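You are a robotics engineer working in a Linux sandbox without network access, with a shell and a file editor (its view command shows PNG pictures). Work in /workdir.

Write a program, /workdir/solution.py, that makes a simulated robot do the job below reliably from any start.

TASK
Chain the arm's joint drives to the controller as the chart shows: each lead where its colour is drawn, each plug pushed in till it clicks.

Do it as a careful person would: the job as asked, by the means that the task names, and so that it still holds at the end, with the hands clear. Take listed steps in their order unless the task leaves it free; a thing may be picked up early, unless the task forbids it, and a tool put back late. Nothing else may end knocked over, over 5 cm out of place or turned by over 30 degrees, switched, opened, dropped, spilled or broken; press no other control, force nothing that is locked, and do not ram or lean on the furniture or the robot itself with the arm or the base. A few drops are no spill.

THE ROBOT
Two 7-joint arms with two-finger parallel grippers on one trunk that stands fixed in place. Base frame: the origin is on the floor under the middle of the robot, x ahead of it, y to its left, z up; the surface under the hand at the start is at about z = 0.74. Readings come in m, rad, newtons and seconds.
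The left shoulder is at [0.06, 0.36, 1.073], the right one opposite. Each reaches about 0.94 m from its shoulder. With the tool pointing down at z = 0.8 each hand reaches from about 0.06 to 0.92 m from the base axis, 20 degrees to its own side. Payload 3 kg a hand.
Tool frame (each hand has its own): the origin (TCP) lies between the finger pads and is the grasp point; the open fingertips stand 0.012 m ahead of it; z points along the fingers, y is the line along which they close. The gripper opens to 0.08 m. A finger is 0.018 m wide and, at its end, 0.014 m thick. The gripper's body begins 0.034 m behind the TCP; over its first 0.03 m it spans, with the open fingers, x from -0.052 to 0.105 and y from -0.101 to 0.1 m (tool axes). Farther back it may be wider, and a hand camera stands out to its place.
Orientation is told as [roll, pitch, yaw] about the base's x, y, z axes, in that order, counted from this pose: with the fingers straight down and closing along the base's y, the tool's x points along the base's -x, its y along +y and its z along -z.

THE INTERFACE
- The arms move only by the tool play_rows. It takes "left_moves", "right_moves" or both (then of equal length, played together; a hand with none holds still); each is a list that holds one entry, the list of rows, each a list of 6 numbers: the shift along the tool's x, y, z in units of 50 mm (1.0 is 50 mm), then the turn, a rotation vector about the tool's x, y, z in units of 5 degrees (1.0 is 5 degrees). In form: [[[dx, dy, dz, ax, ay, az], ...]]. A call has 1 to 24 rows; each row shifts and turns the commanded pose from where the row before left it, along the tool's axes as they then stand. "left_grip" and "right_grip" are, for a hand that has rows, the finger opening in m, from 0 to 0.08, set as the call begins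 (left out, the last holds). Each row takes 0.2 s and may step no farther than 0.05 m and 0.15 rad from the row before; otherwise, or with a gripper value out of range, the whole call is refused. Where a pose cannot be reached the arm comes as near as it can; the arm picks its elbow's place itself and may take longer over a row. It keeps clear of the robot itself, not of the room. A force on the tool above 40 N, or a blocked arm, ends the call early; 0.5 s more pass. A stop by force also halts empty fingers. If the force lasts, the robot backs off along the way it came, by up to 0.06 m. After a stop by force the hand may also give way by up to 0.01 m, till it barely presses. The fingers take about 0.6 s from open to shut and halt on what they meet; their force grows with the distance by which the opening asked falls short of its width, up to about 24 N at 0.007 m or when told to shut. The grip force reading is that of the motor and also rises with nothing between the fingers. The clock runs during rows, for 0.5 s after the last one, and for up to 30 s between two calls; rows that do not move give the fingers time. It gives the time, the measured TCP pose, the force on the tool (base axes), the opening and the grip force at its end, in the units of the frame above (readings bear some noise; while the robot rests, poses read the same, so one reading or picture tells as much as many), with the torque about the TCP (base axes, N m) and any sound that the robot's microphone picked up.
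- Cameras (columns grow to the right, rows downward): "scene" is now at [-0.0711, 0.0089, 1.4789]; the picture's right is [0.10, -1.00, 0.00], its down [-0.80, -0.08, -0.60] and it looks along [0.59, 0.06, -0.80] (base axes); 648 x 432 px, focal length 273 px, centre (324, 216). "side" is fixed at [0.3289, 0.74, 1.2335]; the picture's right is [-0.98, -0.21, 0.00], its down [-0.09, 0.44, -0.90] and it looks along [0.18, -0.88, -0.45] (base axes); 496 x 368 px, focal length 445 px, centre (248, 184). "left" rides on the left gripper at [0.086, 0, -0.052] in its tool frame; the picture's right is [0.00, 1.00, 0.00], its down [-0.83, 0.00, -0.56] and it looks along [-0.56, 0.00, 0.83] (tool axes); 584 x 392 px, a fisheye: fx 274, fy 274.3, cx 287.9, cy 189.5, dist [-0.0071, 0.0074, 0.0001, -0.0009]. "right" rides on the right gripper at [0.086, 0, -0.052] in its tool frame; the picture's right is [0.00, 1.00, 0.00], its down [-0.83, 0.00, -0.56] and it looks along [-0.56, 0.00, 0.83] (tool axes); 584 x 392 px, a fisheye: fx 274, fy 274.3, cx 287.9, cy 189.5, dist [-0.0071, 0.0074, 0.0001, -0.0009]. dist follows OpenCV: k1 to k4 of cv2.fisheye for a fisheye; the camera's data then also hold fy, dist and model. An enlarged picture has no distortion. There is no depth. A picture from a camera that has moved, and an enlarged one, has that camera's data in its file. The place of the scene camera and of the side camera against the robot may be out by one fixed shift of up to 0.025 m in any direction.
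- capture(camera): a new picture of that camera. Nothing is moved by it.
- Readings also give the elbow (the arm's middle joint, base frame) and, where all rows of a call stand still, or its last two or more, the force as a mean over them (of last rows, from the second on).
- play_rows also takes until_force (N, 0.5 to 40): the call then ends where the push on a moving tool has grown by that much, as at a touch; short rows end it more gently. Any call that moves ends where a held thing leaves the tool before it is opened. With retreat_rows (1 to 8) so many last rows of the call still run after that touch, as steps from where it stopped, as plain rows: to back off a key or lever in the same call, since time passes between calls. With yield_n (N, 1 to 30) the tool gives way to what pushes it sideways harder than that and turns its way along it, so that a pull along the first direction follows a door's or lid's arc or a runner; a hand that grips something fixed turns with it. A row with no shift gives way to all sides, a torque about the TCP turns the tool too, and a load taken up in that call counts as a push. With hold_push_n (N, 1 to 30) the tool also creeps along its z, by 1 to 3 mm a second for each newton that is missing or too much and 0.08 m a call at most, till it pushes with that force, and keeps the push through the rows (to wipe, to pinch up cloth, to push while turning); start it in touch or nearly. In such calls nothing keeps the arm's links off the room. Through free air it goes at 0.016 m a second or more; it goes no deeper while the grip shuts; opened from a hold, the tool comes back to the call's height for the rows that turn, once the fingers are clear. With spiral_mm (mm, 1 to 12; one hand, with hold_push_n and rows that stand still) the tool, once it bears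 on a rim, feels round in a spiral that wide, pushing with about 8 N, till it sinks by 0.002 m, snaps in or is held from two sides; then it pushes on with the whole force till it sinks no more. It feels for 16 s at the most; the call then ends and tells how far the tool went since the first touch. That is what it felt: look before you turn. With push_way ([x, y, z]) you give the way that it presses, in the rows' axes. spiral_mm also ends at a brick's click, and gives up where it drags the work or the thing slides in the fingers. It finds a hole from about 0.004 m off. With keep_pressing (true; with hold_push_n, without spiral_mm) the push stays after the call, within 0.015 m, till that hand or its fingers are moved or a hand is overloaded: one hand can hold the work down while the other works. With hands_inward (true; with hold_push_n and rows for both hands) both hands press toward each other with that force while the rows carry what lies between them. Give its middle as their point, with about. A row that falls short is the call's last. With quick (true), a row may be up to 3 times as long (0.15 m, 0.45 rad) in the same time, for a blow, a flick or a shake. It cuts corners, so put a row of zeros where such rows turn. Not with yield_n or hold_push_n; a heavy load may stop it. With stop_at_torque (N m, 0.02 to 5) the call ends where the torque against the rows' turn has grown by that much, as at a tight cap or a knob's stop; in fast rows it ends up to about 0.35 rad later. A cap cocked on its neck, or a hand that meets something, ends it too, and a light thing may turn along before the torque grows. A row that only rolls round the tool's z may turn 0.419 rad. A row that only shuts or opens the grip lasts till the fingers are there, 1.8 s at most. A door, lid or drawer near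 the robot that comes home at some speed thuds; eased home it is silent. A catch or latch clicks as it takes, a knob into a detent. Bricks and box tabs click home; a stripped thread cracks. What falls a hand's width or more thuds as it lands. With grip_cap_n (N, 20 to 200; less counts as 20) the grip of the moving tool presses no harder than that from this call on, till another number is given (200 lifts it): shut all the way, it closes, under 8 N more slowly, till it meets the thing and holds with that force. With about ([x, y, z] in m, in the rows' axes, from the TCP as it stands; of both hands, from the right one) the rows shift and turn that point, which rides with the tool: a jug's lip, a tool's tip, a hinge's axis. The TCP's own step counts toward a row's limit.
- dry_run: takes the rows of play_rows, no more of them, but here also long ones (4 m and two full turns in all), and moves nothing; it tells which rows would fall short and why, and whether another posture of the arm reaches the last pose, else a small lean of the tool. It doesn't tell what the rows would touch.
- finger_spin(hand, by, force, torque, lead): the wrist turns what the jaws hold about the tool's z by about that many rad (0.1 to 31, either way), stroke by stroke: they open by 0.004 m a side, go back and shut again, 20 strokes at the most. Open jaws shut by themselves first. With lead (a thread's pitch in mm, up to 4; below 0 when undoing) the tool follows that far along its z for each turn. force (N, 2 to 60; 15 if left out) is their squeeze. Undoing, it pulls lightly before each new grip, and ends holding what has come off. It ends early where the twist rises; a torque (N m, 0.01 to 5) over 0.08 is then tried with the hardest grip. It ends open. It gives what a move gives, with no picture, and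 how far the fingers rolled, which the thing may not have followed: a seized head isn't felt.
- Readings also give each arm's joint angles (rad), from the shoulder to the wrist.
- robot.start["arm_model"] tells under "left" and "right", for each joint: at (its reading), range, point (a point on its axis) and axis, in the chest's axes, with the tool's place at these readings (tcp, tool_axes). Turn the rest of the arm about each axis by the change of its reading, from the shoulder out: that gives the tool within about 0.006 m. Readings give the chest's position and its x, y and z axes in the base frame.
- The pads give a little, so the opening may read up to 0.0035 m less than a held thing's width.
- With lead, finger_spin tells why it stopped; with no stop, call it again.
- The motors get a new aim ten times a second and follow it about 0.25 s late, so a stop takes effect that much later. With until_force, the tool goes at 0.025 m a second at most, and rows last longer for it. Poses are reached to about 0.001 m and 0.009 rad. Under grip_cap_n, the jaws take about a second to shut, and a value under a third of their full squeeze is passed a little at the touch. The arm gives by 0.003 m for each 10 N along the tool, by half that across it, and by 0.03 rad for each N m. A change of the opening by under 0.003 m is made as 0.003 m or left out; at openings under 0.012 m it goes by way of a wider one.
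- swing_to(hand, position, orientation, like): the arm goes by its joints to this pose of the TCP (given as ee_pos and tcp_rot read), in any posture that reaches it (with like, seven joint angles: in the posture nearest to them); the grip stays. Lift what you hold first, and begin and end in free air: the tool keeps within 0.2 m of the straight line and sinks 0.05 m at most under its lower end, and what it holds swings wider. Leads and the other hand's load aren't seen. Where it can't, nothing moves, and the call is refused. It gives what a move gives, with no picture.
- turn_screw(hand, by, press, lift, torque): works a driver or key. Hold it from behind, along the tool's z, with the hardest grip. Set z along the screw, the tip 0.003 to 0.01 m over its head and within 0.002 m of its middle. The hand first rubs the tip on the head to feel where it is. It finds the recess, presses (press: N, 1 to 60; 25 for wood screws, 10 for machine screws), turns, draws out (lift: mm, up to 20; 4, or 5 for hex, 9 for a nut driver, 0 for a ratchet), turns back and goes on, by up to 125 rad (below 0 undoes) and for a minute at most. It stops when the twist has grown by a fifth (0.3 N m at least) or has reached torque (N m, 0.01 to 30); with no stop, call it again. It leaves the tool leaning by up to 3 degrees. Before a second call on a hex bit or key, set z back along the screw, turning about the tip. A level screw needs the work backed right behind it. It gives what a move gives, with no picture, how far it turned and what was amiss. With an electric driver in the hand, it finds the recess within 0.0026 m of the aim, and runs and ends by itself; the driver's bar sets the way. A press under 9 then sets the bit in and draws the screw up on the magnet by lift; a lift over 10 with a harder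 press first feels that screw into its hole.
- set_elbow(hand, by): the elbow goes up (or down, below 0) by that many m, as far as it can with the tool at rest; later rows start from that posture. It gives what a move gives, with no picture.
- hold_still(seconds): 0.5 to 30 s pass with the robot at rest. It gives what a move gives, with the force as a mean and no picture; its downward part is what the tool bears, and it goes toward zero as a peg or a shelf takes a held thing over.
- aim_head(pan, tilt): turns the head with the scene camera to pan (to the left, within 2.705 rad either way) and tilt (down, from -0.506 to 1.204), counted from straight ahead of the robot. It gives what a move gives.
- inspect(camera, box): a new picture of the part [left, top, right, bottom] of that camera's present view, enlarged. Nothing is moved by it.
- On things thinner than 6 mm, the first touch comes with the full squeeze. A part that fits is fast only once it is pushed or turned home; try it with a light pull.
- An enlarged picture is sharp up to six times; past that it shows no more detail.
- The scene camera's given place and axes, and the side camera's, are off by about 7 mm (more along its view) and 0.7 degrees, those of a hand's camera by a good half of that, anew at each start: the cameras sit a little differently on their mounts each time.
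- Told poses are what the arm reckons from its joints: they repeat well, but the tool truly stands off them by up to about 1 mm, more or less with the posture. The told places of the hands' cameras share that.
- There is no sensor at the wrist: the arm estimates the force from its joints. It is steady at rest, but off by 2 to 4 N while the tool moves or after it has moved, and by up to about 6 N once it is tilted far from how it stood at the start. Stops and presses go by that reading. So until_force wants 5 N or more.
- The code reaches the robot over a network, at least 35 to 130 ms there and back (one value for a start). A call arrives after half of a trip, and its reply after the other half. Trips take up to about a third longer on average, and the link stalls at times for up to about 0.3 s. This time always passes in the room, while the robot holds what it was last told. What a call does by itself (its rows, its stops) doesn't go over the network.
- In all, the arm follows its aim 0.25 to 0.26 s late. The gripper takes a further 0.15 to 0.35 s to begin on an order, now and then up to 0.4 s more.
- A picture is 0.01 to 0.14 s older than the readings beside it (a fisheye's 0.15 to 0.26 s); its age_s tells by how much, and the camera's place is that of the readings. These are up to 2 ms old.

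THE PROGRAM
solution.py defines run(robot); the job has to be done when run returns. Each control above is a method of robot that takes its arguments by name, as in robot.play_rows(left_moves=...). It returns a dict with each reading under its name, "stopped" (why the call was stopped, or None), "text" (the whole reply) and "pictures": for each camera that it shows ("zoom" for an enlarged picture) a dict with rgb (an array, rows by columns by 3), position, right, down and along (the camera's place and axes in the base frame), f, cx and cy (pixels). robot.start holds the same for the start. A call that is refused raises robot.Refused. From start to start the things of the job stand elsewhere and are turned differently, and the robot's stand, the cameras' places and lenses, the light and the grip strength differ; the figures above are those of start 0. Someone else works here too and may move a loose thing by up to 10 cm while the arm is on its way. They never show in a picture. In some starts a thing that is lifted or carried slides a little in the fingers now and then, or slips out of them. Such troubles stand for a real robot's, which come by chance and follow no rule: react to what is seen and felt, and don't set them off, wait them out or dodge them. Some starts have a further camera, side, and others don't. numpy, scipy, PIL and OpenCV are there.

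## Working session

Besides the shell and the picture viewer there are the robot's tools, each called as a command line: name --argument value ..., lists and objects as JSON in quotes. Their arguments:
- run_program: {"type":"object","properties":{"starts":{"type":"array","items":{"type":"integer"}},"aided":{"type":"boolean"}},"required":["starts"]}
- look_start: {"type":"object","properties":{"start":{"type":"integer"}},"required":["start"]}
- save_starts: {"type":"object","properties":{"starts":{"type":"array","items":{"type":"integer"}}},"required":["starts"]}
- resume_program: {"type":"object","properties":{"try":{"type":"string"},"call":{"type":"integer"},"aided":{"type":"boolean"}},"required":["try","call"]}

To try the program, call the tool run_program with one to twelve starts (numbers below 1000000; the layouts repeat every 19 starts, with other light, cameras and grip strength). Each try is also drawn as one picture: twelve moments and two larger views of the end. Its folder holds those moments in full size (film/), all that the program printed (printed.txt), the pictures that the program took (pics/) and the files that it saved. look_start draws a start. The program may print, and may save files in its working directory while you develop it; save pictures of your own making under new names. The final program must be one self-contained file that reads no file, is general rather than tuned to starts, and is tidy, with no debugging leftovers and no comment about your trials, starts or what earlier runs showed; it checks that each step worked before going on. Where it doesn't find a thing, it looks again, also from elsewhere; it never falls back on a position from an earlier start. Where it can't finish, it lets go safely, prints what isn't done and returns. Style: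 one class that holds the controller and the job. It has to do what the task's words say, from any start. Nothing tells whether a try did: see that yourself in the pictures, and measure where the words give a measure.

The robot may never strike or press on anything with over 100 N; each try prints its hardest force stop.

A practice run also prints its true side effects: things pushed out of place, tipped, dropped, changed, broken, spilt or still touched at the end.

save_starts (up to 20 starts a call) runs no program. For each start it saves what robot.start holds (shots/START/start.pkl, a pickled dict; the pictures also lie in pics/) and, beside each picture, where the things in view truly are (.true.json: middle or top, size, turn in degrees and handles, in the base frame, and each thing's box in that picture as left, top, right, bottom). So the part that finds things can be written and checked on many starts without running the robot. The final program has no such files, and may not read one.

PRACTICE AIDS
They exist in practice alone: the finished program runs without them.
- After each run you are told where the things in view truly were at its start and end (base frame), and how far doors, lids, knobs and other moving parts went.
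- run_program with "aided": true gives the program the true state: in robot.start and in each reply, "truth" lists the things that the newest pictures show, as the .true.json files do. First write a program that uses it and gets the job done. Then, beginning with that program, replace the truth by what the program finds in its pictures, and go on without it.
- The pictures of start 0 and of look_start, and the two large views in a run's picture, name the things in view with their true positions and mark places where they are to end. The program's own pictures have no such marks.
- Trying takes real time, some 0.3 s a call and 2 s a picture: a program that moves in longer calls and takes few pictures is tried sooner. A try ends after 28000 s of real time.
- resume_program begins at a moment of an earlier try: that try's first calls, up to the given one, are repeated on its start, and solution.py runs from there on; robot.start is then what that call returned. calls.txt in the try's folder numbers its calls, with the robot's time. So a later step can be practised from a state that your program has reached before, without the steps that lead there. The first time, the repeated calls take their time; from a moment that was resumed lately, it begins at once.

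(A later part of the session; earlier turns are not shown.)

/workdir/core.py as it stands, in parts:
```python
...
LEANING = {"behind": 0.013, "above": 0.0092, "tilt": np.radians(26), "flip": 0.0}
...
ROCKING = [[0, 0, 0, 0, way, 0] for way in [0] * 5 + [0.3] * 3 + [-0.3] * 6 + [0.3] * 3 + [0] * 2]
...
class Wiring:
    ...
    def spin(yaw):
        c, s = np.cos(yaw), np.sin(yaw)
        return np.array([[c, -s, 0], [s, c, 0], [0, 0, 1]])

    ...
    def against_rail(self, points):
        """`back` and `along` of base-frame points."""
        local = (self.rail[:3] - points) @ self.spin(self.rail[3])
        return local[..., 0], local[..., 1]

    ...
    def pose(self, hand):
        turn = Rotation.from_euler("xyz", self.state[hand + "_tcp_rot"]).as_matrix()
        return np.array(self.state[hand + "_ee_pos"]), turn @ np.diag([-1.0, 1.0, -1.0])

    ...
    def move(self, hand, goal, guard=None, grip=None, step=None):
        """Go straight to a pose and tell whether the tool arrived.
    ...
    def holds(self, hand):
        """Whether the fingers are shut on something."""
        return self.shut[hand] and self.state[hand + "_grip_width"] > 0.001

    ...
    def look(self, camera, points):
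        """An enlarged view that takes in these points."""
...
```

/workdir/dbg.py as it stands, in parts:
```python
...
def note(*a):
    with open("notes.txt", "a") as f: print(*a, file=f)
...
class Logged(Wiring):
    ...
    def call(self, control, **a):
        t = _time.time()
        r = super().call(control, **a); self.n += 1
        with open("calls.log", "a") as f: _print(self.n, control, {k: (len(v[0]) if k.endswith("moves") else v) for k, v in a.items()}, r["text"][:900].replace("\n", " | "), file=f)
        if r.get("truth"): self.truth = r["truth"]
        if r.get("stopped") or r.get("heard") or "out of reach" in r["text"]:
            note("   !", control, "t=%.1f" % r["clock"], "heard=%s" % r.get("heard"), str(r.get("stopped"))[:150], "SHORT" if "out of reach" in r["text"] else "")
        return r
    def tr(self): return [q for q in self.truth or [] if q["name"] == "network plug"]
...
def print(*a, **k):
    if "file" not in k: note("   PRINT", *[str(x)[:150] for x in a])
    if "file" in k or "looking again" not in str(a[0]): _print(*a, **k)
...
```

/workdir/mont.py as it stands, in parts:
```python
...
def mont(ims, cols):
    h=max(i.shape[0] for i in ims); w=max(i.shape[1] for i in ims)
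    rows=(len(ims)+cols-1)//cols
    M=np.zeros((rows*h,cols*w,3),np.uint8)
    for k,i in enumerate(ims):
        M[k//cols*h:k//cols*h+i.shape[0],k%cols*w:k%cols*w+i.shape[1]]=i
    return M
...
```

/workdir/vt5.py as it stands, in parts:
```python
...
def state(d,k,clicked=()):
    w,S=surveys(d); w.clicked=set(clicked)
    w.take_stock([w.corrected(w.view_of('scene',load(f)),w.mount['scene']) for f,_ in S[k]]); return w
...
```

```bash
cd /workdir && sed -n '255,300p' runs/028_start41005/calls.txt | cut -c1-260
```

```text
255 461.7 s inspect
256 461.8 s inspect
257 462.4 s dry_run
258 467.1 s play_rows
259 468.5 s play_rows
260 469.6 s hold_still
261 469.7 s inspect
262 470.7 s play_rows
263 472.6 s play_rows
264 474.0 s play_rows
265 475.2 s play_rows
266 476.6 s play_rows
267 478.2 s play_rows
268 479.9 s play_rows
269 481.2 s play_rows
270 482.4 s play_rows
271 498.3 s play_rows
272 502.6 s play_rows
273 503.4 s play_rows
274 507.7 s play_rows
275 508.5 s play_rows
276 512.2 s play_rows
277 513.5 s play_rows
278 515.1 s play_rows
279 516.1 s play_rows
280 517.6 s play_rows
281 522.2 s play_rows
282 523.7 s swing_to
283 523.8 s inspect
284 523.9 s inspect
285 524.0 s inspect
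286 526.4 s play_rows
287 527.6 s hold_still
288 527.7 s inspect
289 530.6 s play_rows
290 531.7 s hold_still
291 531.8 s inspect
292 535.1 s play_rows
293 538.5 s play_rows
294 539.6 s hold_still
295 539.7 s inspect
296 541.9 s play_rows
297 543.0 s hold_still
298 543.1 s inspect
299 548.0 s play_rows
300 548.8 s swing_to
```

```bash
cd /workdir && cat mont.py; ls runs/029_start41005 runs/030_start41005 runs/031_start41005; cat probe.py; cat runs/031_start41005/printed.txt | head -40
```

```text
import sys, pickle, numpy as np, cv2
def mont(ims, cols):
    h=max(i.shape[0] for i in ims); w=max(i.shape[1] for i in ims)
    rows=(len(ims)+cols-1)//cols
    M=np.zeros((rows*h,cols*w,3),np.uint8)
    for k,i in enumerate(ims):
        M[k//cols*h:k//cols*h+i.shape[0],k%cols*w:k%cols*w+i.shape[1]]=i
    return M
def save(p,rgb): cv2.imwrite(p,rgb[...,::-1])
runs/029_start41005:
calls.txt
film
film.png
pics
printed.txt
solution.py

runs/030_start41005:
calls.txt
film
film.png
pics
printed.txt
solution.py

runs/031_start41005:
calls.txt
film
film.png
pics
printed.txt
solution.py
import numpy as np
def run(robot):
    s = robot.start
    print(s["text"][:2600])
    r = robot.capture(camera="right")
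    p = np.array(r.get("right_ee_pos", s["right_ee_pos"]))
    for q in r.get("truth", []):
        if q["name"] == "network plug" and np.linalg.norm(np.array(q["centre"]) - p) < 0.15: print({k: q[k] for k in ("centre", "yaw", "tilt", "foot_top_z")})
    robot.inspect(camera="right", box=[140, 0, 440, 330])
    try:
        robot.capture(camera="side"); robot.inspect(camera="side", box=[130, 120, 330, 270])
    except robot.Refused as e: print(e)
clock: 497.1
left_ee_pos: [0.3299, 0.5791, 1.081]
left_tcp_rot: [0.005, 0.005, 0.003]
left_wrist_force: [0.7, 0.7, 2.5]
left_moment: [-0.01, 0.19, 0.0]
left_grip_width: 0.0181
left_finger_force: 0.1
left_joint angles: [-0.391, -0.663, -0.26, 2.644, -0.182, 1.15, -0.518]
left_elbow: [-0.0701, 0.3292, 1.371]
right_ee_pos: [0.4179, 0.0965, 0.7807]
right_tcp_rot: [0.01, -0.344, -0.01]
right_wrist_force: [1.5, -1.3, 1.6]
right_moment: [0.06, 0.16, -0.09]
right_grip_width: 0.0164
right_finger_force: 26.9
right_joint angles: [0.696, 0.586, 0.188, 2.115, -1.066, 0.407, 1.838]
right_elbow: [0.2361, -0.193, 1.2908]
right joints allow a turn about the tool's z of: [1.745, -5.585]
chest position: [-0.0, -0.0, 1.073]
chest axes: [[1.0, 0.0, 0.0], [0.0, 1.0, 0.0], [0.0, 0.0, 1.0]]
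head pan, tilt: [0.0, 0.88]
heard: pop
{'centre': [0.496, 0.142, 0.774], 'yaw': -90.0, 'tilt': 90, 'foot_top_z': [0.766, 0.782]}
{'centre': [0.424, 0.097, 0.773], 'yaw': -90.0, 'tilt': 85, 'foot_top_z': [0.762, 0.783]}
{'centre': [0.447, -0.001, 0.747], 'yaw': -94.0, 'tilt': 90, 'foot_top_z': [0.74, 0.755]}
```

```bash
cd /workdir && cat > inject2.py <<'EOF'

# ---- practice only: aim errors of my own, and how the held plug sits after each push ----
CAP = 900
class Missing(Logged):
    def __init__(self, robot):
        super().__init__(robot)
        self.rng = np.random.default_rng(int(robot.start["pictures"]["scene"]["rgb"].sum()) % 99991)
        self.tried = Counter(); self.watching = None; self.err = np.zeros(3)
    def peek(self, hand, tag):
        w, self.watching = self.watching, None; st = self.state
        place, axes = self.pose(hand)
        frame = np.array(list(product((-0.04, 0.04), (-0.05, 0.05), (-0.03, 0.035))))
        self.look(hand, place + frame @ axes.T)
        place, axes = self.pose(hand)
        if self.tr():
            q = min(self.tr(), key=lambda q: np.linalg.norm(place - q["centre"]))
            yaw = np.arctan2(-axes[0, 1], axes[1, 1]); o = (place - q["centre"]) @ self.spin(yaw) * 1e3
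            note("   %s n%d back %.1f | behind %.1f side %.1f above %.1f tilt %d h%d dyaw %.0f w %.4f" % (tag, self.n, 1e3*self.against_rail(place)[0], -o[0], o[1], o[2], q["tilt"], round(1e3*np.diff(q["foot_top_z"])[0]), q["yaw"]+90-np.degrees(yaw), self.state[hand+"_grip_width"]))
        self.watching = w
    def call(self, control, **a):
        r = super().call(control, **a)
        if self.watching and "hold_push_n" in a:
            self.peek(self.watching, "SPIRAL" if "spiral_mm" in a else "ROCK")
        return r
    def seat(self, plug, socket):
        self.tried[socket] += 1; self.err = np.zeros(3)
        if self.tried[socket] <= 2:
            a = self.rng.choice([0, 45, 90, 90, 90, 135, 180, 270, 270]); m = self.rng.uniform(0.005, 0.011)
            self.err = m * np.array([0, np.cos(np.radians(a)), np.sin(np.radians(a))])
        return super().seat(plug, socket)
    def push_home(self, hand):
        if self.err.any():
            note("   FAULT y,z", np.round(self.err[1:]*1e3, 1))
            place, axes = self.pose(hand); self.move(hand, (place + self.err, axes))
        self.peek(hand, "PRE"); self.watching = hand
        try: return super().push_home(hand)
        finally: self.watching = None
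    def put_down(self, hand, hold):
        if self.holds(hand): self.peek(hand, "DOWN")
        super().put_down(hand, hold)
    def park(self, hand):
        super().park(hand)
        if self.rail is not None and self.err.any():
            self.err = np.zeros(3); self.call("capture", camera=hand)
            for q in self.tr():
                if q["centre"][2] > 0.85: note("   HANGING", hand, self.n, q["centre"])
def run(robot):
    try: Missing(robot).run()
    except Exception: note(_tb.format_exc()); raise
EOF
cat core.py dbg.py inject2.py > solution.py && python -c "import ast;ast.parse(open('/workdir/solution.py').read())"
```

```text
(no output)
```

run_program --starts '[41005,1,2,5,7,9]' --aided true

```text
start 41005: the program ran to its end; ended at 956 s after 497 calls; force stops 0; side effects: none; picture: runs/033_start41005/film.png
truly, at the start (base frame, m): network lead middle [0.287, 0.016, 0.743]; network plug middle [0.387, 0.05, 0.747], turned -95.0 degrees; network plug middle [0.379, -0.034, 0.747], turned -95.0 degrees; network lead middle [0.367, 0.325, 0.743]; network plug middle [0.467, 0.358, 0.747], turned -95.0 degrees; network plug middle [0.46, 0.275, 0.747], turned -95.0 degrees; network lead middle [0.328, -0.162, 0.743]; network plug middle [0.419, -0.109, 0.747], turned -83.0 degrees; network plug middle [0.429, -0.192, 0.747], turned -83.0 degrees; network lead middle [0.367, 0.137, 0.743]; network plug middle [0.462, 0.182, 0.747], turned -88.0 degrees; network plug middle [0.465, 0.098, 0.747], turned -88.0 degrees; wiring chart middle [0.725, 0.089, 0.873], turned -93.0 degrees
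truly, at the end (base frame, m): network lead middle [0.402, 0.338, 0.759]; network plug middle [0.496, 0.388, 0.774], turned -90.0 degrees; network plug middle [0.496, 0.287, 0.774], turned -90.0 degrees; network lead middle [0.401, 0.193, 0.761]; network plug middle [0.496, 0.243, 0.775], turned -90.0 degrees; network plug middle [0.496, 0.142, 0.774], turned -90.0 degrees; network lead middle [0.382, 0.072, 0.752]; network plug middle [0.496, 0.098, 0.774], turned -90.0 degrees; network plug middle [0.449, -0.006, 0.747], turned -110.0 degrees; network lead middle [0.352, 0.502, 0.743]; network plug middle [0.445, 0.554, 0.747], turned -89.0 degrees; network plug middle [0.45, 0.455, 0.747], turned -90.0 degrees
Stopped: practice time cap
Not plugged in: red, green.

start 1: the program ran to its end; ended at 941 s after 498 calls; force stops 0; side effects: none; picture: runs/033_start1/film.png
truly, at the start (base frame, m): network lead middle [0.465, -0.089, 0.743]; network plug middle [0.514, 0.004, 0.747], turned -51.0 degrees; network plug middle [0.567, -0.062, 0.747], turned -51.0 degrees; network lead middle [0.389, 0.17, 0.743]; network plug middle [0.44, 0.262, 0.747], turned -53.0 degrees; network plug middle [0.491, 0.195, 0.747], turned -53.0 degrees; network lead middle [0.45, -0.249, 0.743]; network plug middle [0.523, -0.173, 0.747], turned -68.0 degrees; network plug middle [0.556, -0.25, 0.747], turned -67.0 degrees; network lead middle [0.495, 0.215, 0.743]; network plug middle [0.599, 0.198, 0.747], turned -123.0 degrees; network plug middle [0.553, 0.127, 0.747], turned -123.0 degrees
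truly, at the end (base frame, m): network lead middle [0.551, 0.238, 0.761]; network plug middle [0.646, 0.288, 0.775], turned -90.0 degrees; network plug middle [0.646, 0.187, 0.774], turned -90.0 degrees; network lead middle [0.505, 0.405, 0.744]; network plug middle [0.599, 0.443, 0.747], turned -95.0 degrees; network plug middle [0.602, 0.378, 0.747], turned -78.0 degrees; network lead middle [0.551, -0.051, 0.76]; network plug middle [0.646, -0.002, 0.774], turned -90.0 degrees; network plug middle [0.645, -0.102, 0.774], turned -92.0 degrees; network lead middle [0.552, -0.198, 0.759]; network plug middle [0.646, -0.147, 0.774], turned -90.0 degrees; network plug middle [0.646, -0.248, 0.774], turned -89.0 degrees
Stopped: practice time cap
Not plugged in: blue.

start 2: the program ran to its end; ended at 935 s after 487 calls; force stops 0; side effects: none; picture: runs/033_start2/film.png
truly, at the start (base frame, m): network lead middle [0.539, -0.009, 0.743]; network plug middle [0.643, -0.026, 0.747], turned -123.0 degrees; network plug middle [0.597, -0.097, 0.747], turned -123.0 degrees; network lead middle [0.49, 0.29, 0.743]; network plug middle [0.595, 0.279, 0.747], turned -119.0 degrees; network plug middle [0.554, 0.206, 0.747], turned -119.0 degrees; network lead middle [0.422, -0.065, 0.743]; network plug middle [0.528, -0.068, 0.747], turned -115.0 degrees; network plug middle [0.492, -0.144, 0.747], turned -115.0 degrees; network lead middle [0.541, 0.132, 0.743]; network plug middle [0.645, 0.121, 0.747], turned -120.0 degrees; network plug middle [0.604, 0.047, 0.747], turned -120.0 degrees
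truly, at the end (base frame, m): network lead middle [0.548, 0.405, 0.743]; network plug middle [0.642, 0.457, 0.747], turned -86.0 degrees; network plug middle [0.646, 0.363, 0.747], turned -87.0 degrees; network lead middle [0.58, 0.071, 0.752]; network plug middle [0.645, 0.154, 0.747], turned -68.0 degrees; network plug middle [0.696, 0.042, 0.774], turned -90.0 degrees; network lead middle [0.602, -0.05, 0.758]; network plug middle [0.696, -0.001, 0.773], turned -92.0 degrees; network plug middle [0.696, -0.102, 0.774], turned -92.0 degrees; network lead middle [0.602, -0.197, 0.759]; network plug middle [0.696, -0.147, 0.774], turned -90.0 degrees; network plug middle [0.696, -0.248, 0.774], turned -90.0 degrees
Stopped: practice time cap
Not plugged in: yellow, blue.

start 5: the program ran to its end; ended at 905 s after 454 calls; force stops 0; side effects: none; picture: runs/033_start5/film.png
truly, at the start (base frame, m): network lead middle [0.5, -0.128, 0.743]; network plug middle [0.573, -0.052, 0.747], turned -67.0 degrees; network plug middle [0.606, -0.129, 0.747], turned -67.0 degrees; network lead middle [0.51, 0.212, 0.743]; network plug middle [0.614, 0.23, 0.747], turned -104.0 degrees; network plug middle [0.594, 0.148, 0.747], turned -104.0 degrees; network lead middle [0.426, -0.302, 0.743]; network plug middle [0.506, -0.234, 0.747], turned -73.0 degrees; network plug middle [0.53, -0.314, 0.747], turned -73.0 degrees; network lead middle [0.497, 0.04, 0.743]; network plug middle [0.592, 0.085, 0.747], turned -88.0 degrees; network plug middle [0.594, 0.001, 0.747], turned -88.0 degrees; wiring chart middle [0.874, -0.022, 0.873], turned -91.0 degrees
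truly, at the end (base frame, m): network lead middle [0.53, 0.161, 0.752]; network plug middle [0.591, 0.244, 0.747], turned -64.0 degrees; network plug middle [0.646, 0.138, 0.774], turned -90.0 degrees; network lead middle [0.551, 0.042, 0.761]; network plug middle [0.645, 0.093, 0.775], turned -90.0 degrees; network plug middle [0.646, -0.008, 0.774], turned -90.0 degrees; network lead middle [0.502, -0.412, 0.743]; network plug middle [0.6, -0.366, 0.747], turned -91.0 degrees; network plug middle [0.597, -0.466, 0.747], turned -93.0 degrees; network lead middle [0.552, -0.248, 0.759]; network plug middle [0.646, -0.197, 0.774], turned -90.0 degrees; network plug middle [0.646, -0.298, 0.774], turned -88.0 degrees
Stopped: practice time cap
Not plugged in: yellow, red.

start 7: the program ran to its end; ended at 995 s after 493 calls; force stops 0; side effects: none; picture: runs/033_start7/film.png
truly, at the start (base frame, m): network lead middle [0.316, -0.072, 0.743]; network plug middle [0.421, -0.078, 0.747], turned -117.0 degrees; network plug middle [0.383, -0.153, 0.747], turned -117.0 degrees; network lead middle [0.309, 0.253, 0.743]; network plug middle [0.408, 0.289, 0.747], turned -94.0 degrees; network plug middle [0.403, 0.205, 0.747], turned -94.0 degrees; network lead middle [0.352, -0.344, 0.743]; network plug middle [0.42, -0.263, 0.747], turned -64.0 degrees; network plug middle [0.457, -0.338, 0.747], turned -64.0 degrees; network lead middle [0.305, 0.107, 0.743]; network plug middle [0.409, 0.098, 0.747], turned -118.0 degrees; network plug middle [0.369, 0.024, 0.747], turned -118.0 degrees; wiring chart middle [0.753, 0.037, 0.873], turned -79.0 degrees
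truly, at the end (base frame, m): network lead middle [0.381, 0.163, 0.752]; network plug middle [0.443, 0.249, 0.747], turned -62.0 degrees; network plug middle [0.496, 0.137, 0.774], turned -90.0 degrees; network lead middle [0.401, 0.043, 0.761]; network plug middle [0.496, 0.093, 0.774], turned -90.0 degrees; network plug middle [0.495, -0.008, 0.774], turned -90.0 degrees; network lead middle [0.351, -0.408, 0.743]; network plug middle [0.443, -0.351, 0.747], turned -84.0 degrees; network plug middle [0.449, -0.45, 0.747], turned -86.0 degrees; network lead middle [0.402, -0.248, 0.76]; network plug middle [0.496, -0.197, 0.774], turned -90.0 degrees; network plug middle [0.496, -0.298, 0.774], turned -89.0 degrees
Stopped: practice time cap
Not plugged in: yellow, red.

start 9: the program ran to its end; ended at 992 s after 526 calls; force stops 0; side effects: none; picture: runs/033_start9/film.png
truly, at the start (base frame, m): network lead middle [0.459, -0.121, 0.743]; network plug middle [0.557, -0.084, 0.747], turned -92.0 degrees; network plug middle [0.553, -0.168, 0.747], turned -93.0 degrees; network lead middle [0.354, 0.021, 0.743]; network plug middle [0.452, 0.061, 0.748], turned -91.0 degrees; network plug middle [0.45, -0.023, 0.747], turned -91.0 degrees; network lead middle [0.383, -0.176, 0.745]; network plug middle [0.485, -0.151, 0.748], turned -101.0 degrees; network plug middle [0.47, -0.234, 0.747], turned -99.0 degrees; network lead middle [0.463, 0.066, 0.743]; network plug middle [0.552, 0.122, 0.747], turned -81.0 degrees; network plug middle [0.565, 0.039, 0.747], turned -81.0 degrees; wiring chart middle [0.871, -0.056, 0.873], turned -85.0 degrees
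truly, at the end (base frame, m): network lead middle [0.501, 0.138, 0.76]; network plug middle [0.596, 0.188, 0.774], turned -90.0 degrees; network plug middle [0.596, 0.087, 0.774], turned -90.0 degrees; network lead middle [0.501, -0.007, 0.761]; network plug middle [0.596, 0.043, 0.774], turned -90.0 degrees; network plug middle [0.596, -0.058, 0.774], turned -90.0 degrees; network lead middle [0.445, -0.152, 0.743]; network plug middle [0.536, -0.104, 0.747], turned -90.0 degrees; network plug middle [0.546, -0.203, 0.747], turned -98.0 degrees; network lead middle [0.502, -0.297, 0.76]; network plug middle [0.596, -0.247, 0.774], turned -90.0 degrees; network plug middle [0.596, -0.348, 0.774], turned -90.0 degrees
Stopped: practice time cap
Not plugged in: red.
```

```bash
cd /workdir && grep -h "HANGING" runs/033_*/notes.txt; for s in 41005 1 9; do echo "== $s"; grep -E "FAULT|PRE|SPIRAL|ROCK|DOWN|push |PRINT" runs/033_start$s/notes.txt | sed -e 's/ w 0\.01/ w/; s/behind/b/; s/side/s/; s/above/a/; s/^ *//' | cut -c1-90 | head -70; done
```

```text
== 41005
FAULT y,z [-0.  -9.2]
PRE n108 back 45.9 | b 12.3 s 0.2 a 9.7 tilt 90 h16 dyaw -0 w62
SPIRAL n111 back 39.2 | b 11.6 s 0.3 a 9.7 tilt 90 h16 dyaw -1 w62
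SPIRAL n114 back 27.0 | b 11.4 s -0.1 a 10.2 tilt 89 h16 dyaw 0 w62
push True back 27.0 along +1.4 z +9.6 [0.0123, -0.0002, 0.0043] w62
FAULT y,z [-7.3  7.3]
PRE n140 back 44.8 | b 12.4 s -0.0 a 9.1 tilt 90 h15 dyaw -0 w62
SPIRAL n143 back 39.7 | b 12.3 s -0.0 a 9.8 tilt 89 h15 dyaw -0 w62
SPIRAL n146 back 39.6 | b 12.2 s 0.2 a 9.7 tilt 90 h16 dyaw -0 w62
SPIRAL n149 back 39.7 | b 12.3 s -0.0 a 9.0 tilt 90 h15 dyaw -0 w62
push False back 39.7 along -10.7 z +22.4 [0.0001, 0.0058, 0.0014] w62
DOWN n152 back 88.5 | b 12.1 s 0.1 a 8.7 tilt 91 h16 dyaw -0 w62
PRINT blue lead: the arm fell short; looking again
FAULT y,z [ 0.  10.3]
PRE n178 back 44.5 | b 12.1 s 3.7 a 9.8 tilt 90 h15 dyaw -0 w64
SPIRAL n181 back 39.1 | b 11.7 s 3.0 a 9.5 tilt 90 h16 dyaw -0 w64
SPIRAL n184 back 39.1 | b 11.7 s 3.1 a 8.3 tilt 94 h19 dyaw -0 w64
SPIRAL n187 back 38.9 | b 11.5 s 3.2 a 8.2 tilt 93 h18 dyaw -0 w64
push False back 38.9 along -17.0 z +24.6 [0.0001, 0.0064, 0.0008] w64
DOWN n190 back 89.4 | b 11.0 s 3.1 a 8.4 tilt 94 h19 dyaw -0 w64
PRINT blue lead: the plug did not click; looking again
DOWN n216 back 90.3 | b 4.9 s -0.7 a 15.1 tilt 96 h20 dyaw -0 w59
PRE n240 back 45.3 | b 11.9 s -0.4 a 8.6 tilt 89 h16 dyaw 1 w64
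SPIRAL n243 back 26.5 | b 11.1 s 0.1 a 9.2 tilt 88 h17 dyaw 0 w64
push True back 26.5 along +1.2 z +9.6 [0.0127, -0.0023, 0.0003] w64
FAULT y,z [-0.  -8.4]
PRE n297 back 44.3 | b 15.2 s 2.4 a 8.5 tilt 90 h15 dyaw 0 w62
SPIRAL n300 back 42.2 | b 15.1 s 2.2 a 8.4 tilt 90 h15 dyaw -0 w62
SPIRAL n303 back 29.9 | b 14.8 s 2.3 a 9.2 tilt 89 h16 dyaw 0 w62
push True back 29.9 along -1.2 z +8.6 [0.0123, 0.0033, 0.0027] w62
FAULT y,z [ -0. -10.]
PRE n329 back 45.3 | b 12.0 s -0.0 a 9.8 tilt 90 h15 dyaw -0 w62
SPIRAL n332 back 39.0 | b 11.7 s 0.2 a 11.0 tilt 85 h19 dyaw -0 w62
SPIRAL n335 back 38.7 | b 11.4 s -0.0 a 11.3 tilt 86 h19 dyaw -0 w62
SPIRAL n338 back 38.3 | b 11.0 s -0.3 a 11.2 tilt 88 h17 dyaw 0 w62
push False back 38.3 along -17.4 z +1.6 [0.0002, 0.0058, 0.0015] w62
DOWN n341 back 89.6 | b 11.3 s -0.5 a 10.3 tilt 89 h17 dyaw -0 w62
PRINT yellow lead: the plug did not click; looking again
PRINT yellow lead: the arm fell short; looking again
DOWN n384 back 85.0 | b 3.7 s -0.0 a 13.2 tilt 91 h16 dyaw 0 w62
PRE n410 back 45.3 | b 12.0 s -0.6 a 9.5 tilt 90 h16 dyaw -0 w62
SPIRAL n413 back 26.7 | b 11.4 s -0.0 a 9.9 tilt 90 h16 dyaw 0 w62
push True back 26.7 along +1.3 z +9.3 [0.0122, -0.0021, -0.0004] w62
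FAULT y,z [0.  7.8]
PRE n467 back 45.1 | b 11.4 s -0.7 a 9.9 tilt 90 h16 dyaw 1 w62
SPIRAL n470 back 39.4 | b 11.7 s 0.0 a 8.3 tilt 97 h22 dyaw -1 w62
SPIRAL n473 back 38.3 | b 10.6 s 0.9 a 8.8 tilt 94 h20 dyaw -1 w63
SPIRAL n476 back 22.4 | b 6.7 s 0.3 a 8.9 tilt 90 h16 dyaw 0 w64
push True back 22.4 along +1.0 z +8.3 [0.0157, -0.0006, -0.0008] w64
PRINT Stopped: practice time cap
PRINT Not plugged in: red, green.
== 1
FAULT y,z [-5.6  0. ]
PRE n135 back 44.7 | b 14.2 s 0.6 a 9.7 tilt 90 h15 dyaw -1 w61
SPIRAL n138 back 27.2 | b 13.7 s 1.1 a 9.1 tilt 90 h16 dyaw 0 w61
push True back 27.2 along -0.8 z +9.5 [0.0125, 0.0068, -0.0006] w61
FAULT y,z [0.  5.3]
PRE n162 back 45.0 | b 15.6 s 0.8 a 9.0 tilt 90 h15 dyaw -0 w61
SPIRAL n165 back 29.1 | b 15.7 s 0.9 a 9.3 tilt 88 h17 dyaw -0 w61
push True back 29.1 along -0.4 z +10.7 [0.0121, 0.0007, -0.0041] w61
FAULT y,z [0.  6.8]
PRE n219 back 45.1 | b 14.5 s 1.0 a 9.5 tilt 90 h15 dyaw 0 w61
SPIRAL n222 back 27.9 | b 14.3 s 1.1 a 9.4 tilt 88 h17 dyaw 0 w61
push True back 27.9 along -0.7 z +10.8 [0.0121, 0.0013, -0.0047] w61
FAULT y,z [-3.7  3.7]
PRE n246 back 44.9 | b 15.3 s 0.3 a 9.0 tilt 90 h15 dyaw 0 w61
SPIRAL n249 back 28.8 | b 14.2 s 0.8 a 9.8 tilt 87 h18 dyaw -0 w61
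push True back 28.8 along -0.3 z +11.2 [0.0117, 0.0041, -0.0021] w61
FAULT y,z [ 0. 10.]
PRE n304 back 44.6 | b 14.9 s 0.0 a 8.2 tilt 90 h15 dyaw -0 w63
SPIRAL n307 back 40.5 | b 14.8 s 0.2 a 7.7 tilt 92 h17 dyaw -0 w63
SPIRAL n310 back 40.1 | b 14.4 s 0.8 a 7.1 tilt 96 h21 dyaw -0 w63
SPIRAL n313 back 38.8 | b 13.1 s 1.1 a 6.6 tilt 102 h26 dyaw -1 w63
push False back 38.8 along -1.8 z +7.0 [0.0013, -0.0027, -0.0074] w63
DOWN n316 back 90.5 | b 13.8 s -0.3 a 5.7 tilt 103 h26 dyaw -1 w63
PRINT green lead: the plug did not click; looking again
FAULT y,z [9.3 0. ]
PRE n342 back 44.8 | b 13.1 s 1.2 a 9.2 tilt 90 h15 dyaw -0 w61
SPIRAL n345 back 38.6 | b 12.9 s 0.7 a 8.9 tilt 91 h16 dyaw 0 w63
SPIRAL n348 back 38.5 | b 12.8 s 1.1 a 8.4 tilt 91 h17 dyaw 0 w61
SPIRAL n351 back 38.6 | b 12.9 s 2.3 a 8.4 tilt 91 h18 dyaw 0 w61
push False back 38.6 along -8.0 z -14.2 [-0.0001, -0.0068, -0.0111] w61
DOWN n354 back 88.8 | b 13.1 s 1.3 a 8.6 tilt 91 h16 dyaw -0 w61
PRINT green lead: the arm fell short; looking again
DOWN n378 back 80.4 | b 0.7 s 0.7 a 10.6 tilt 90 h15 dyaw 0 w63
PRE n402 back 45.3 | b 15.6 s 0.1 a 8.7 tilt 90 h15 dyaw -0 w61
SPIRAL n405 back 29.6 | b 15.9 s 0.6 a 9.7 tilt 89 h16 dyaw -0 w61
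push True back 29.6 along -0.2 z +10.1 [0.0088, 0.0001, 0.0007] w61
FAULT y,z [-7.7  7.7]
PRE n429 back 46.3 | b 15.6 s 0.1 a 8.3 tilt 90 h15 dyaw 0 w63
SPIRAL n432 back 41.1 | b 15.4 s 0.7 a 8.1 tilt 90 h15 dyaw -0 w63
SPIRAL n435 back 41.2 | b 15.5 s 0.1 a 8.6 tilt 90 h16 dyaw -0 w63
SPIRAL n438 back 41.0 | b 15.3 s 0.8 a 8.2 tilt 90 h15 dyaw -0 w63
push False back 41.0 along +13.6 z +32.6 [0.0, -0.0013, 0.0059] w63
DOWN n441 back 90.9 | b 15.2 s -0.4 a 9.0 tilt 90 h15 dyaw 0 w63
PRINT green lead: the plug did not click; looking again
FAULT y,z [0.  6.9]
PRE n469 back 45.4 | b 13.7 s 1.4 a 10.1 tilt 89 h16 dyaw -0 w61
SPIRAL n472 back 28.6 | b 12.9 s 0.9 a 10.3 tilt 87 h18 dyaw 0 w61
ROCK n475 back 25.3 | b 11.6 s 0.5 a 9.4 tilt 90 h16 dyaw 0 w61
push True back 25.3 along -0.0 z +9.8 [0.0108, 0.0009, -0.0056] w61
PRINT Stopped: practice time cap
PRINT Not plugged in: blue.
== 9
FAULT y,z [ -0. -10.]
PRE n137 back 44.5 | b 12.6 s 0.5 a 9.1 tilt 90 h15 dyaw -1 w60
SPIRAL n140 back 39.2 | b 12.3 s 0.1 a 9.1 tilt 90 h15 dyaw -0 w60
SPIRAL n143 back 27.2 | b 12.3 s 0.5 a 9.4 tilt 90 h16 dyaw 0 w60
push True back 27.2 along +0.1 z +9.4 [0.0121, 0.0034, 0.0063] w6
FAULT y,z [6.1 0. ]
PRE n168 back 45.3 | b 14.2 s 1.0 a 8.4 tilt 90 h15 dyaw -1 w60
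SPIRAL n171 back 28.6 | b 13.5 s 1.1 a 9.0 tilt 89 h16 dyaw 0 w60
push True back 28.6 along -0.5 z +9.0 [0.0121, -0.0048, 0.001] w6
FAULT y,z [-0.  -5.2]
PRE n225 back 45.8 | b 14.4 s 1.0 a 10.2 tilt 90 h15 dyaw -0 w60
SPIRAL n228 back 29.4 | b 14.0 s 1.3 a 11.5 tilt 89 h16 dyaw -0 w60
push True back 29.4 along -0.6 z +11.5 [0.0122, -0.0001, 0.0052] w6
FAULT y,z [-6.  6.]
PRE n282 back 45.1 | b 12.5 s 0.1 a 8.6 tilt 90 h15 dyaw -1 w63
SPIRAL n285 back 28.0 | b 12.4 s 0.3 a 9.5 tilt 88 h17 dyaw -0 w60
push True back 28.0 along +0.4 z +10.5 [0.0122, 0.0053, -0.0047] w6
FAULT y,z [ -0.  -10.7]
PRE n309 back 45.0 | b 12.2 s -0.5 a 8.9 tilt 90 h15 dyaw 1 w63
SPIRAL n312 back 40.1 | b 12.3 s 0.2 a 8.6 tilt 90 h15 dyaw -0 w63
SPIRAL n315 back 40.2 | b 12.4 s 0.2 a 8.9 tilt 90 h16 dyaw -0 w63
SPIRAL n318 back 40.3 | b 12.5 s 0.2 a 7.5 tilt 94 h19 dyaw -0 w63
push False back 40.3 along -14.6 z +1.5 [-0.0002, 0.0031, -0.0004] w63
DOWN n321 back 90.2 | b 12.4 s 0.3 a 7.9 tilt 95 h19 dyaw 0 w63
PRINT yellow lead: the plug did not click; looking again
FAULT y,z [-8.3  0. ]
PRE n347 back 45.1 | b 14.3 s 0.4 a 9.2 tilt 90 h16 dyaw 0 w60
SPIRAL n350 back 42.0 | b 14.2 s 0.6 a 9.2 tilt 90 h15 dyaw -0 w60
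SPIRAL n353 back 41.8 | b 14.0 s 0.8 a 10.0 tilt 87 h18 dyaw -0 w60
SPIRAL n356 back 41.8 | b 14.0 s 0.9 a 9.3 tilt 88 h17 dyaw -0 w60
push False back 41.8 along +5.7 z +31.3 [0.0, -0.0009, 0.0063] w6
DOWN n359 back 88.8 | b 14.0 s 0.8 a 9.3 tilt 88 h17 dyaw 0 w60
PRINT yellow lead: the arm fell short; looking again
DOWN n384 back 84.6 | b 3.8 s 0.0 a 11.7 tilt 90 h15 dyaw -0 w60
PRE n407 back 45.9 | b 13.1 s 0.3 a 9.2 tilt 90 h15 dyaw -0 w60
SPIRAL n410 back 28.7 | b 12.9 s 0.2 a 10.1 tilt 89 h16 dyaw 0 w60
push True back 28.7 along +0.4 z +10.1 [0.0079, -0.0001, 0.0004] w6
FAULT y,z [0. 6.]
PRE n433 back 44.5 | b 12.0 s 0.1 a 8.7 tilt 90 h15 dyaw 0 w63
SPIRAL n436 back 27.7 | b 12.2 s -0.0 a 7.9 tilt 89 h17 dyaw 0 w63
push True back 27.7 along +0.6 z +8.9 [0.0121, 0.0003, -0.0054] w63
FAULT y,z [-9.  0.]
PRE n491 back 45.5 | b 14.2 s 0.7 a 9.3 tilt 90 h15 dyaw 0 w60
SPIRAL n494 back 41.1 | b 13.8 s 1.1 a 9.4 tilt 90 h16 dyaw -0 w60
SPIRAL n497 back 41.2 | b 13.9 s 0.9 a 8.6 tilt 90 h15 dyaw -0 w60
SPIRAL n500 back 41.2 | b 13.9 s 0.6 a 9.1 tilt 90 h15 dyaw -0 w60
push False back 41.2 along +9.0 z +27.1 [0.0, -0.0011, 0.0059] w6
DOWN n503 back 89.6 | b 14.3 s 1.2 a 8.6 tilt 90 h16 dyaw 0 w60
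PRINT red lead: the arm fell short; looking again
PRINT Stopped: practice time cap
PRINT Not plugged in: red.
```

```bash
cd /workdir && grep -h -B1 -A3 "miss\|   ! " runs/033_start41005/notes.txt | grep -v "heard=\(snap\|click\|pop\)" | grep "miss\|   ! \|SHIFT\|PRINT" | cut -c1-220 | head -20; grep -h "miss" runs/033_start{1,9,2,5,7}/notes.txt | cut -c1-170; echo; grep -h "ROCK" -B2 -A2 runs/033_start{2,5,7}/notes.txt | sed -e 's/ w 0\.01/ w/; s/behind/b/; s/side/s/; s/above/a/; s/^ *//' | cut -c1-90 | head -50
```

```text
   miss right [0.419 0.244 0.784] err [ 4.  -0.   0.8] {'guard': 32} [1.073, 0.822, -0.002, 1.656, -0.796, 0.578, 1.726]
   PRINT blue lead: the arm fell short; looking again
   ! play_rows t=435.5 heard=None stopped in row 2 (right hand): the force on the tool changed by as much as was asked; the commanded pose now lies on the row's line, as far along as t 
   miss right [0.427 0.244 0.76 ] err [-5.6  0.2  4. ] {'guard': 6} [0.899, 0.885, 0.178, 1.592, -0.604, 0.625, 1.494]
   ! play_rows t=437.9 heard=None stopped in row 1 (right hand): the force on the tool changed by as much as was asked; the commanded pose now lies on the row's line, as far along as t 
   ! play_rows t=723.1 heard=None None SHORT
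   ! play_rows t=724.2 heard=None None SHORT
   miss left [0.429 0.289 0.765] err [ 2.3 -0.3 26.7] {'guard': 8} [2.857, -0.414, -2.791, 2.925, -0.094, -0.579, -0.354]
   ! play_rows t=729.7 heard=None None SHORT
   ! play_rows t=730.4 heard=None None SHORT
   miss left [0.33 0.58 1.08] err [  49.  -232.8  -81.8] {} [0.791, -0.424, -0.688, 2.567, 2.855, -0.576, -3.19]
   PRINT yellow lead: the arm fell short; looking again
 SHIFT Y(69,105 y-25 q94 e-0,2,1)  to [ 80. 101.]
   PRINT Stopped: practice time cap
   miss left [ 0.567 -0.147  0.783] err [ 3.8  3.1 -1.9] {'guard': 32} [0.97, 0.852, -0.204, 1.684, -0.552, 0.363, 1.354]
   miss right [0.519 0.189 0.783] err [ 4.1 -2.8 -0.7] {'guard': 32} [1.016, 0.845, -0.145, 1.66, -0.639, 0.442, 1.496]
   miss right [ 0.518 -0.101  0.783] err [ 3.8 -2.3 -0.2] {'guard': 32} [-0.035, 0.55, 0.463, 2.265, -1.772, 0.386, 2.019]
   miss left [0.565 0.239 0.783] err [4.1 0.2 2. ] {'guard': 32} [0.934, 0.724, -0.836, 2.381, -0.974, -0.429, 1.375]
   miss left [ 0.416 -0.196  0.784] err [4.7 1.  3.8] {'guard': 32} [1.276, 0.735, -0.269, 1.868, -0.627, 0.412, 1.656]
   miss right [ 0.431 -0.193  0.765] err [ 0.5 -0.1 18.8] {'guard': 8} [0.363, 0.435, 0.044, 2.838, -0.012, -0.571, -0.045]
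   miss right [0.417 0.239 0.784] err [ 4.2 -0.9  1.6] {'guard': 32} [1.061, 0.806, 0.007, 1.681, -0.808, 0.576, 1.74]

SPIRAL n330 back 31.9 | b 13.1 s -0.5 a 11.2 tilt 82 h22 dyaw -0 w61
! play_rows t=666.9 heard=snap None 
ROCK n333 back 22.1 | b 10.3 s -0.1 a 10.7 tilt 89 h16 dyaw -0 w62
push True back 22.1 along +0.1 z +10.9 [0.0075, 0.0044, 0.0009] w62
[680s real 754s] clicked [1, 2, 3, 6, 7] filled [1, 2, 3, 6, 7] R(60,604 y0 q96 e-1,1,0) R
--
SPIRAL n230 back 32.1 | b 13.5 s -0.6 a 10.0 tilt 86 h19 dyaw 1 w61
! play_rows t=459.9 heard=snap None 
ROCK n233 back 25.4 | b 11.8 s -1.0 a 9.8 tilt 90 h16 dyaw 1 w63
push True back 25.4 along +1.5 z +9.2 [0.0055, -0.0002, -0.0012] w63
[473s real 529s] clicked [2, 3, 7] filled [2, 3, 7] R(66,589 y5 q95 e0,0,-0) R(60,687 y3 q
```

```bash
cd /workdir && python - <<'EOF'
import re,glob,json,cv2,numpy as np
from mont import mont
d='runs/033_start41005/'
ins=[int(l.split()[0]) for l in open(d+'calls.log') if l.split()[1]=='inspect']
pics=sorted(glob.glob(d+'pics/*_zoom.png'))
print(len(ins),len(pics))
m=dict(zip(ins,pics))
ims=[]
for n in (108,178,187,297,216,470):
    im=cv2.imread(m[n]); im=cv2.resize(im,(480,int(480*im.shape[0]/im.shape[1])))
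    cv2.putText(im,str(n),(5,25),0,0.8,(0,0,255),2); ims.append(im); print(n,m[n])
cv2.imwrite('view/held.png',mont(ims,3))
EOF
grep -n "take\|PRE" runs/033_start41005/notes.txt | cut -c1-130 | head -24
```

```text
99 99
108 runs/033_start41005/pics/136_zoom.png
178 runs/033_start41005/pics/217_zoom.png
187 runs/033_start41005/pics/228_zoom.png
297 runs/033_start41005/pics/350_zoom.png
216 runs/033_start41005/pics/260_zoom.png
470 runs/033_start41005/pics/537_zoom.png
14:   take right B(85,252 y-4 q99 e1,-0,-0) w 0.0162 z 0.7571 j6 0.545
16:   PRE n108 back 45.9 | behind 12.3 side 0.2 above 9.7 tilt 90 h16 dyaw -0 w 0.0162
23:   take right B(75,127 y28 q99 e1,-0,1) w 0.0162 z 0.7568 j6 0.323
25:   PRE n140 back 44.8 | behind 12.4 side -0.0 above 9.1 tilt 90 h15 dyaw -0 w 0.0162
35:   take left B(62,132 y24 q99 e2,4,1) w 0.0164 z 0.7574 j6 0.351
37:   PRE n178 back 44.5 | behind 12.1 side 3.7 above 9.8 tilt 90 h15 dyaw -0 w 0.0164
46:   take right B(66,141 y24 q99 e1,1,-0) w 0.0162 z 0.7591 j6 0.531
53:   take right B(76,140 y26 q99 e1,-0,-0) w 0.0164 z 0.7561 j6 0.321
54:   PRE n240 back 45.3 | behind 11.9 side -0.4 above 8.6 tilt 89 h16 dyaw 1 w 0.0164
63:   take left Y(93,-8 y5 q98 e-2,2,-0) w 0.0162 z 0.7566 j6 0.635
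65:   PRE n297 back 44.3 | behind 15.2 side 2.4 above 8.5 tilt 90 h15 dyaw 0 w 0.0162
72:   take right Y(61,104 y-19 q99 e1,-0,1) w 0.0162 z 0.7577 j6 0.96
74:   PRE n329 back 45.3 | behind 12.0 side -0.0 above 9.8 tilt 90 h15 dyaw -0 w 0.0162
86:   take left Y(70,105 y-26 q99 e-1,1,-0) w 0.0252 z 0.7914 j6 -0.579
93:   take right Y(69,107 y-25 q99 e1,-0,0) w 0.0162 z 0.7605 j6 0.974
97:   take right Y(73,103 y-25 q99 e1,-0,-0) w 0.0162 z 0.7574 j6 1.038
98:   PRE n410 back 45.3 | behind 12.0 side -0.6 above 9.5 tilt 90 h16 dyaw -0 w 0.0162
107:   take right R(83,288 y2 q99 e2,0,-1) w 0.0162 z 0.7574 j6 0.422
109:   PRE n467 back 45.1 | behind 11.4 side -0.7 above 9.9 tilt 90 h16 dyaw 1 w 0.0162
```

View /workdir/view/held.png

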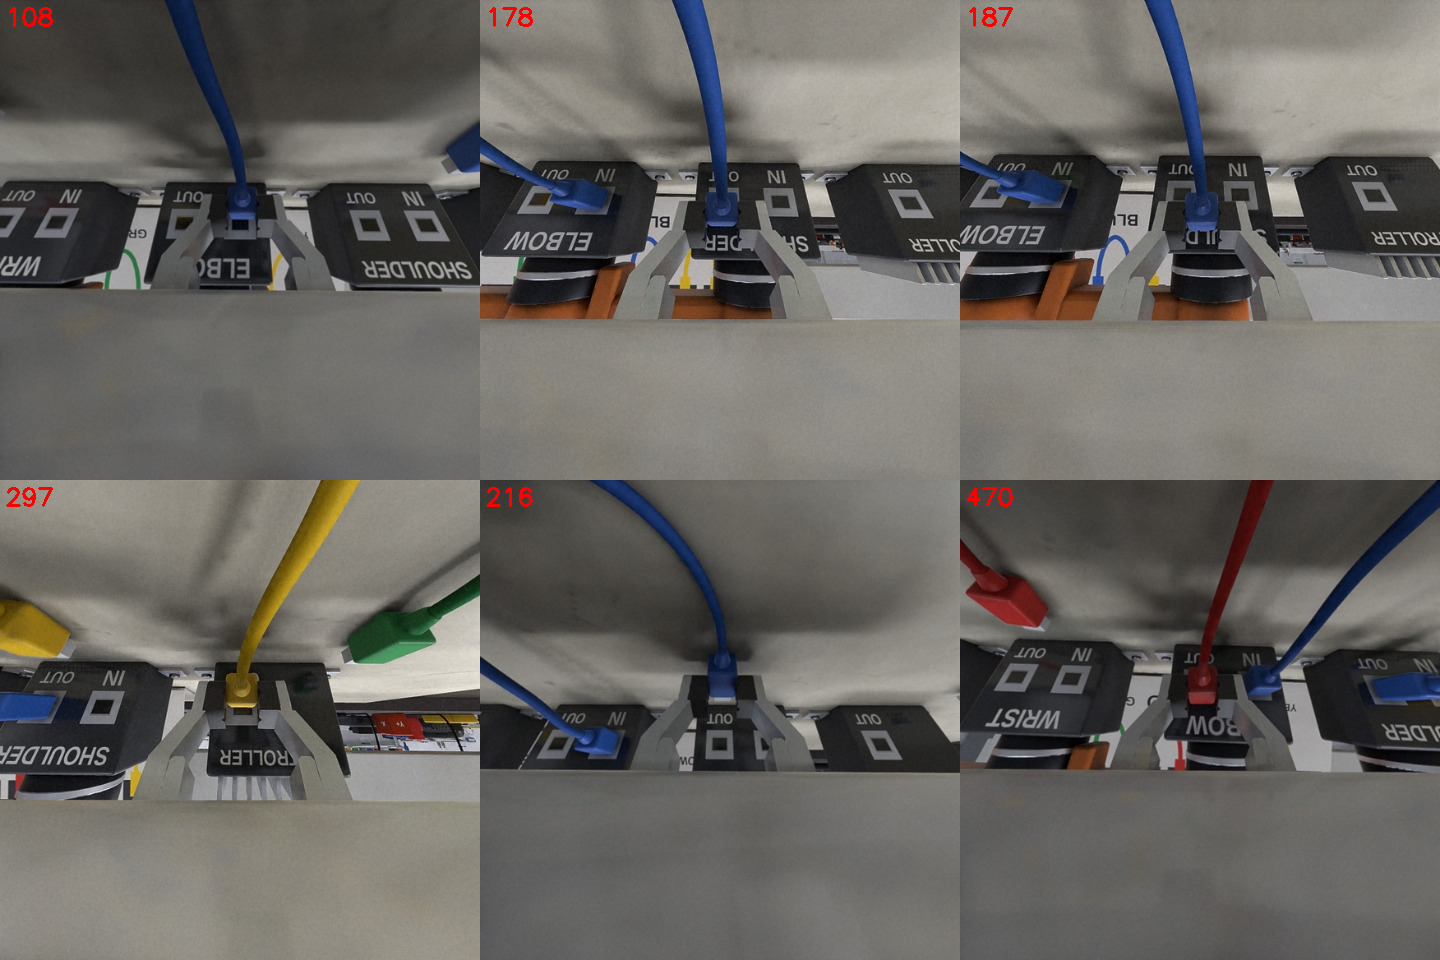

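```bash
cd /workdir && python - <<'EOF'
import re,glob
for d in sorted(glob.glob('runs/033_*')):
    prev=0; out=[]
    for l in open(d+'/calls.log'):
        m=re.search(r'clock: ([\d.]+)',l)
        if not m: continue
        t=float(m.group(1))
        if 'spiral_mm' in l:
            out.append("%s:%.1f"%(re.search(r"'spiral_mm': (\d+)",l).group(1),t-prev))
        prev=t
    print(d[9:],' '.join(out))
EOF
grep -m1 spiral_mm runs/033_start41005/calls.log | cut -c1-1200
cat > inject3.py <<'EOF'

# ---- practice only: rock a plug against a blank face ----
CAP = 700
class Rocking(Missing):
    def seat(self, plug, socket):
        self.tried[socket] += 1
        a = self.rng.choice([90, 90, 270, 60, 120]); m = self.rng.uniform(0.008, 0.011)
        self.err = m * np.array([0, np.cos(np.radians(a)), np.sin(np.radians(a))])
        return Logged.seat(self, plug, socket)
    def push_home(self, hand):
        note("   FAULT y,z", np.round(self.err[1:]*1e3, 1))
        place, axes = self.pose(hand); self.move(hand, (place + self.err, axes))
        self.peek(hand, "PRE"); self.watching = hand
        inward = self.spin(self.rail[3])[:, 0]
        try:
            for k in range(3):
                place, axes = self.pose(hand)
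                push = partial(self.call, "play_rows", hold_push_n=28, push_way=(inward @ axes).tolist())
                if k == 0: reply = push(**{hand + "_moves": [[[0.0] * 6] * 6]}, spiral_mm=5)
                else:
                    mouth = (0.028 * inward - [0, 0, LEANING["above"]]) @ axes
                    reply = push(**{hand + "_moves": [ROCKING]}, about=mouth.tolist())
                    place, axes = self.pose(hand); self.move(hand, (place - 0.005 * inward, axes))
                if "snap" in str(reply.get("heard")): return True
            return False
        finally: self.watching = None
def run(robot):
    try: Rocking(robot).run()
    except Exception: note(_tb.format_exc()); raise
EOF
cat core.py dbg.py inject2.py inject3.py > solution.py
```

```text
start1 5:13.3 5:7.7 5:12.2 5:9.0 5:17.5 8:16.9 8:16.9 5:14.3 8:16.9 8:16.9 5:4.2 5:17.7 8:17.0 8:17.0 5:18.1
start2 5:17.4 8:5.8 5:17.4 8:6.1 5:17.6 8:16.8 8:11.7 5:17.4 8:16.8 8:16.8 5:5.4 5:17.6 8:16.8 8:16.8 5:10.3 5:17.4 8:16.8 8:16.8 5:17.4 8:9.1
start41005 5:17.5 8:5.6 5:17.5 8:16.9 8:16.9 5:17.8 8:16.8 8:16.8 5:8.1 5:17.4 8:5.8 5:17.4 8:16.8 8:16.8 5:5.1 5:17.4 8:17.0 8:12.6
start5 5:17.6 8:17.0 8:14.4 5:8.7 5:16.3 5:18.0 5:17.7 8:16.9 8:16.9 5:9.3 5:17.6 8:16.9 8:17.0 5:17.8 8:17.0 8:16.9
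start7 5:18.5 5:13.7 5:17.5 8:6.9 5:17.6 8:17.0 8:17.0 5:3.9 5:15.2 8:13.2 5:17.6 8:17.0 8:17.0 5:18.0 8:16.9 8:16.9
start9 5:17.6 8:13.0 5:7.4 5:8.9 5:18.6 5:17.5 8:16.9 8:16.9 5:17.2 8:16.8 8:16.9 5:4.3 5:11.5 5:17.5 8:16.9 8:16.9
109 play_rows {'hold_push_n': 28, 'push_way': [-0.8995737347906557, -0.0005969664764883607, 0.43676851913320924], 'right_moves': 6, 'spiral_mm': 5} clock: 201.5 | left_ee_pos: [0.3303, 0.58, 1.0797] | left_tcp_rot: [-0.003, -0.002, 0.002] | left_wrist_force: [1.3, 0.7, 1.6] | left_mean force: [1.36, 0.92, 1.4] | left_moment: [-0.25, 0.28, 0.0] | left_grip_width: 0.0185 | left_finger_force: 0.1 | left_joint angles: [-0.319, -0.674, -0.33, 2.644, -0.22, 1.154, -0.489] | left_elbow: [-0.0779, 0.343, 1.369] | right_ee_pos: [0.4724, 0.1422, 0.7797] | right_tcp_rot: [0.0, -0.447, 0.009] | right_wrist_force: [-8.2, 1.4, 4.0] | right_mean force: [-7.27, -1.73, 2.28] | right_moment: [-0.11, 0.59, -0.06] | right_grip_width: 0.0162 | right_finger_force: 26.7 | right_joint angles: [0.71, 0.719, 0.194, 1.88, -1.133, 0.503, 1.834] | right_elbow: [0.254, -0.1731, 1.2569] | right joints allow a turn about the tool's z of: [1.745, -5.411] | the right tool went since the first touch: [0.0001, -0.0016, 0.0049] | chest position: [-0.0002, 0.0001, 1.073] | chest axes: [[1.0, 0.0, 0.0002], [0.0, 1
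```

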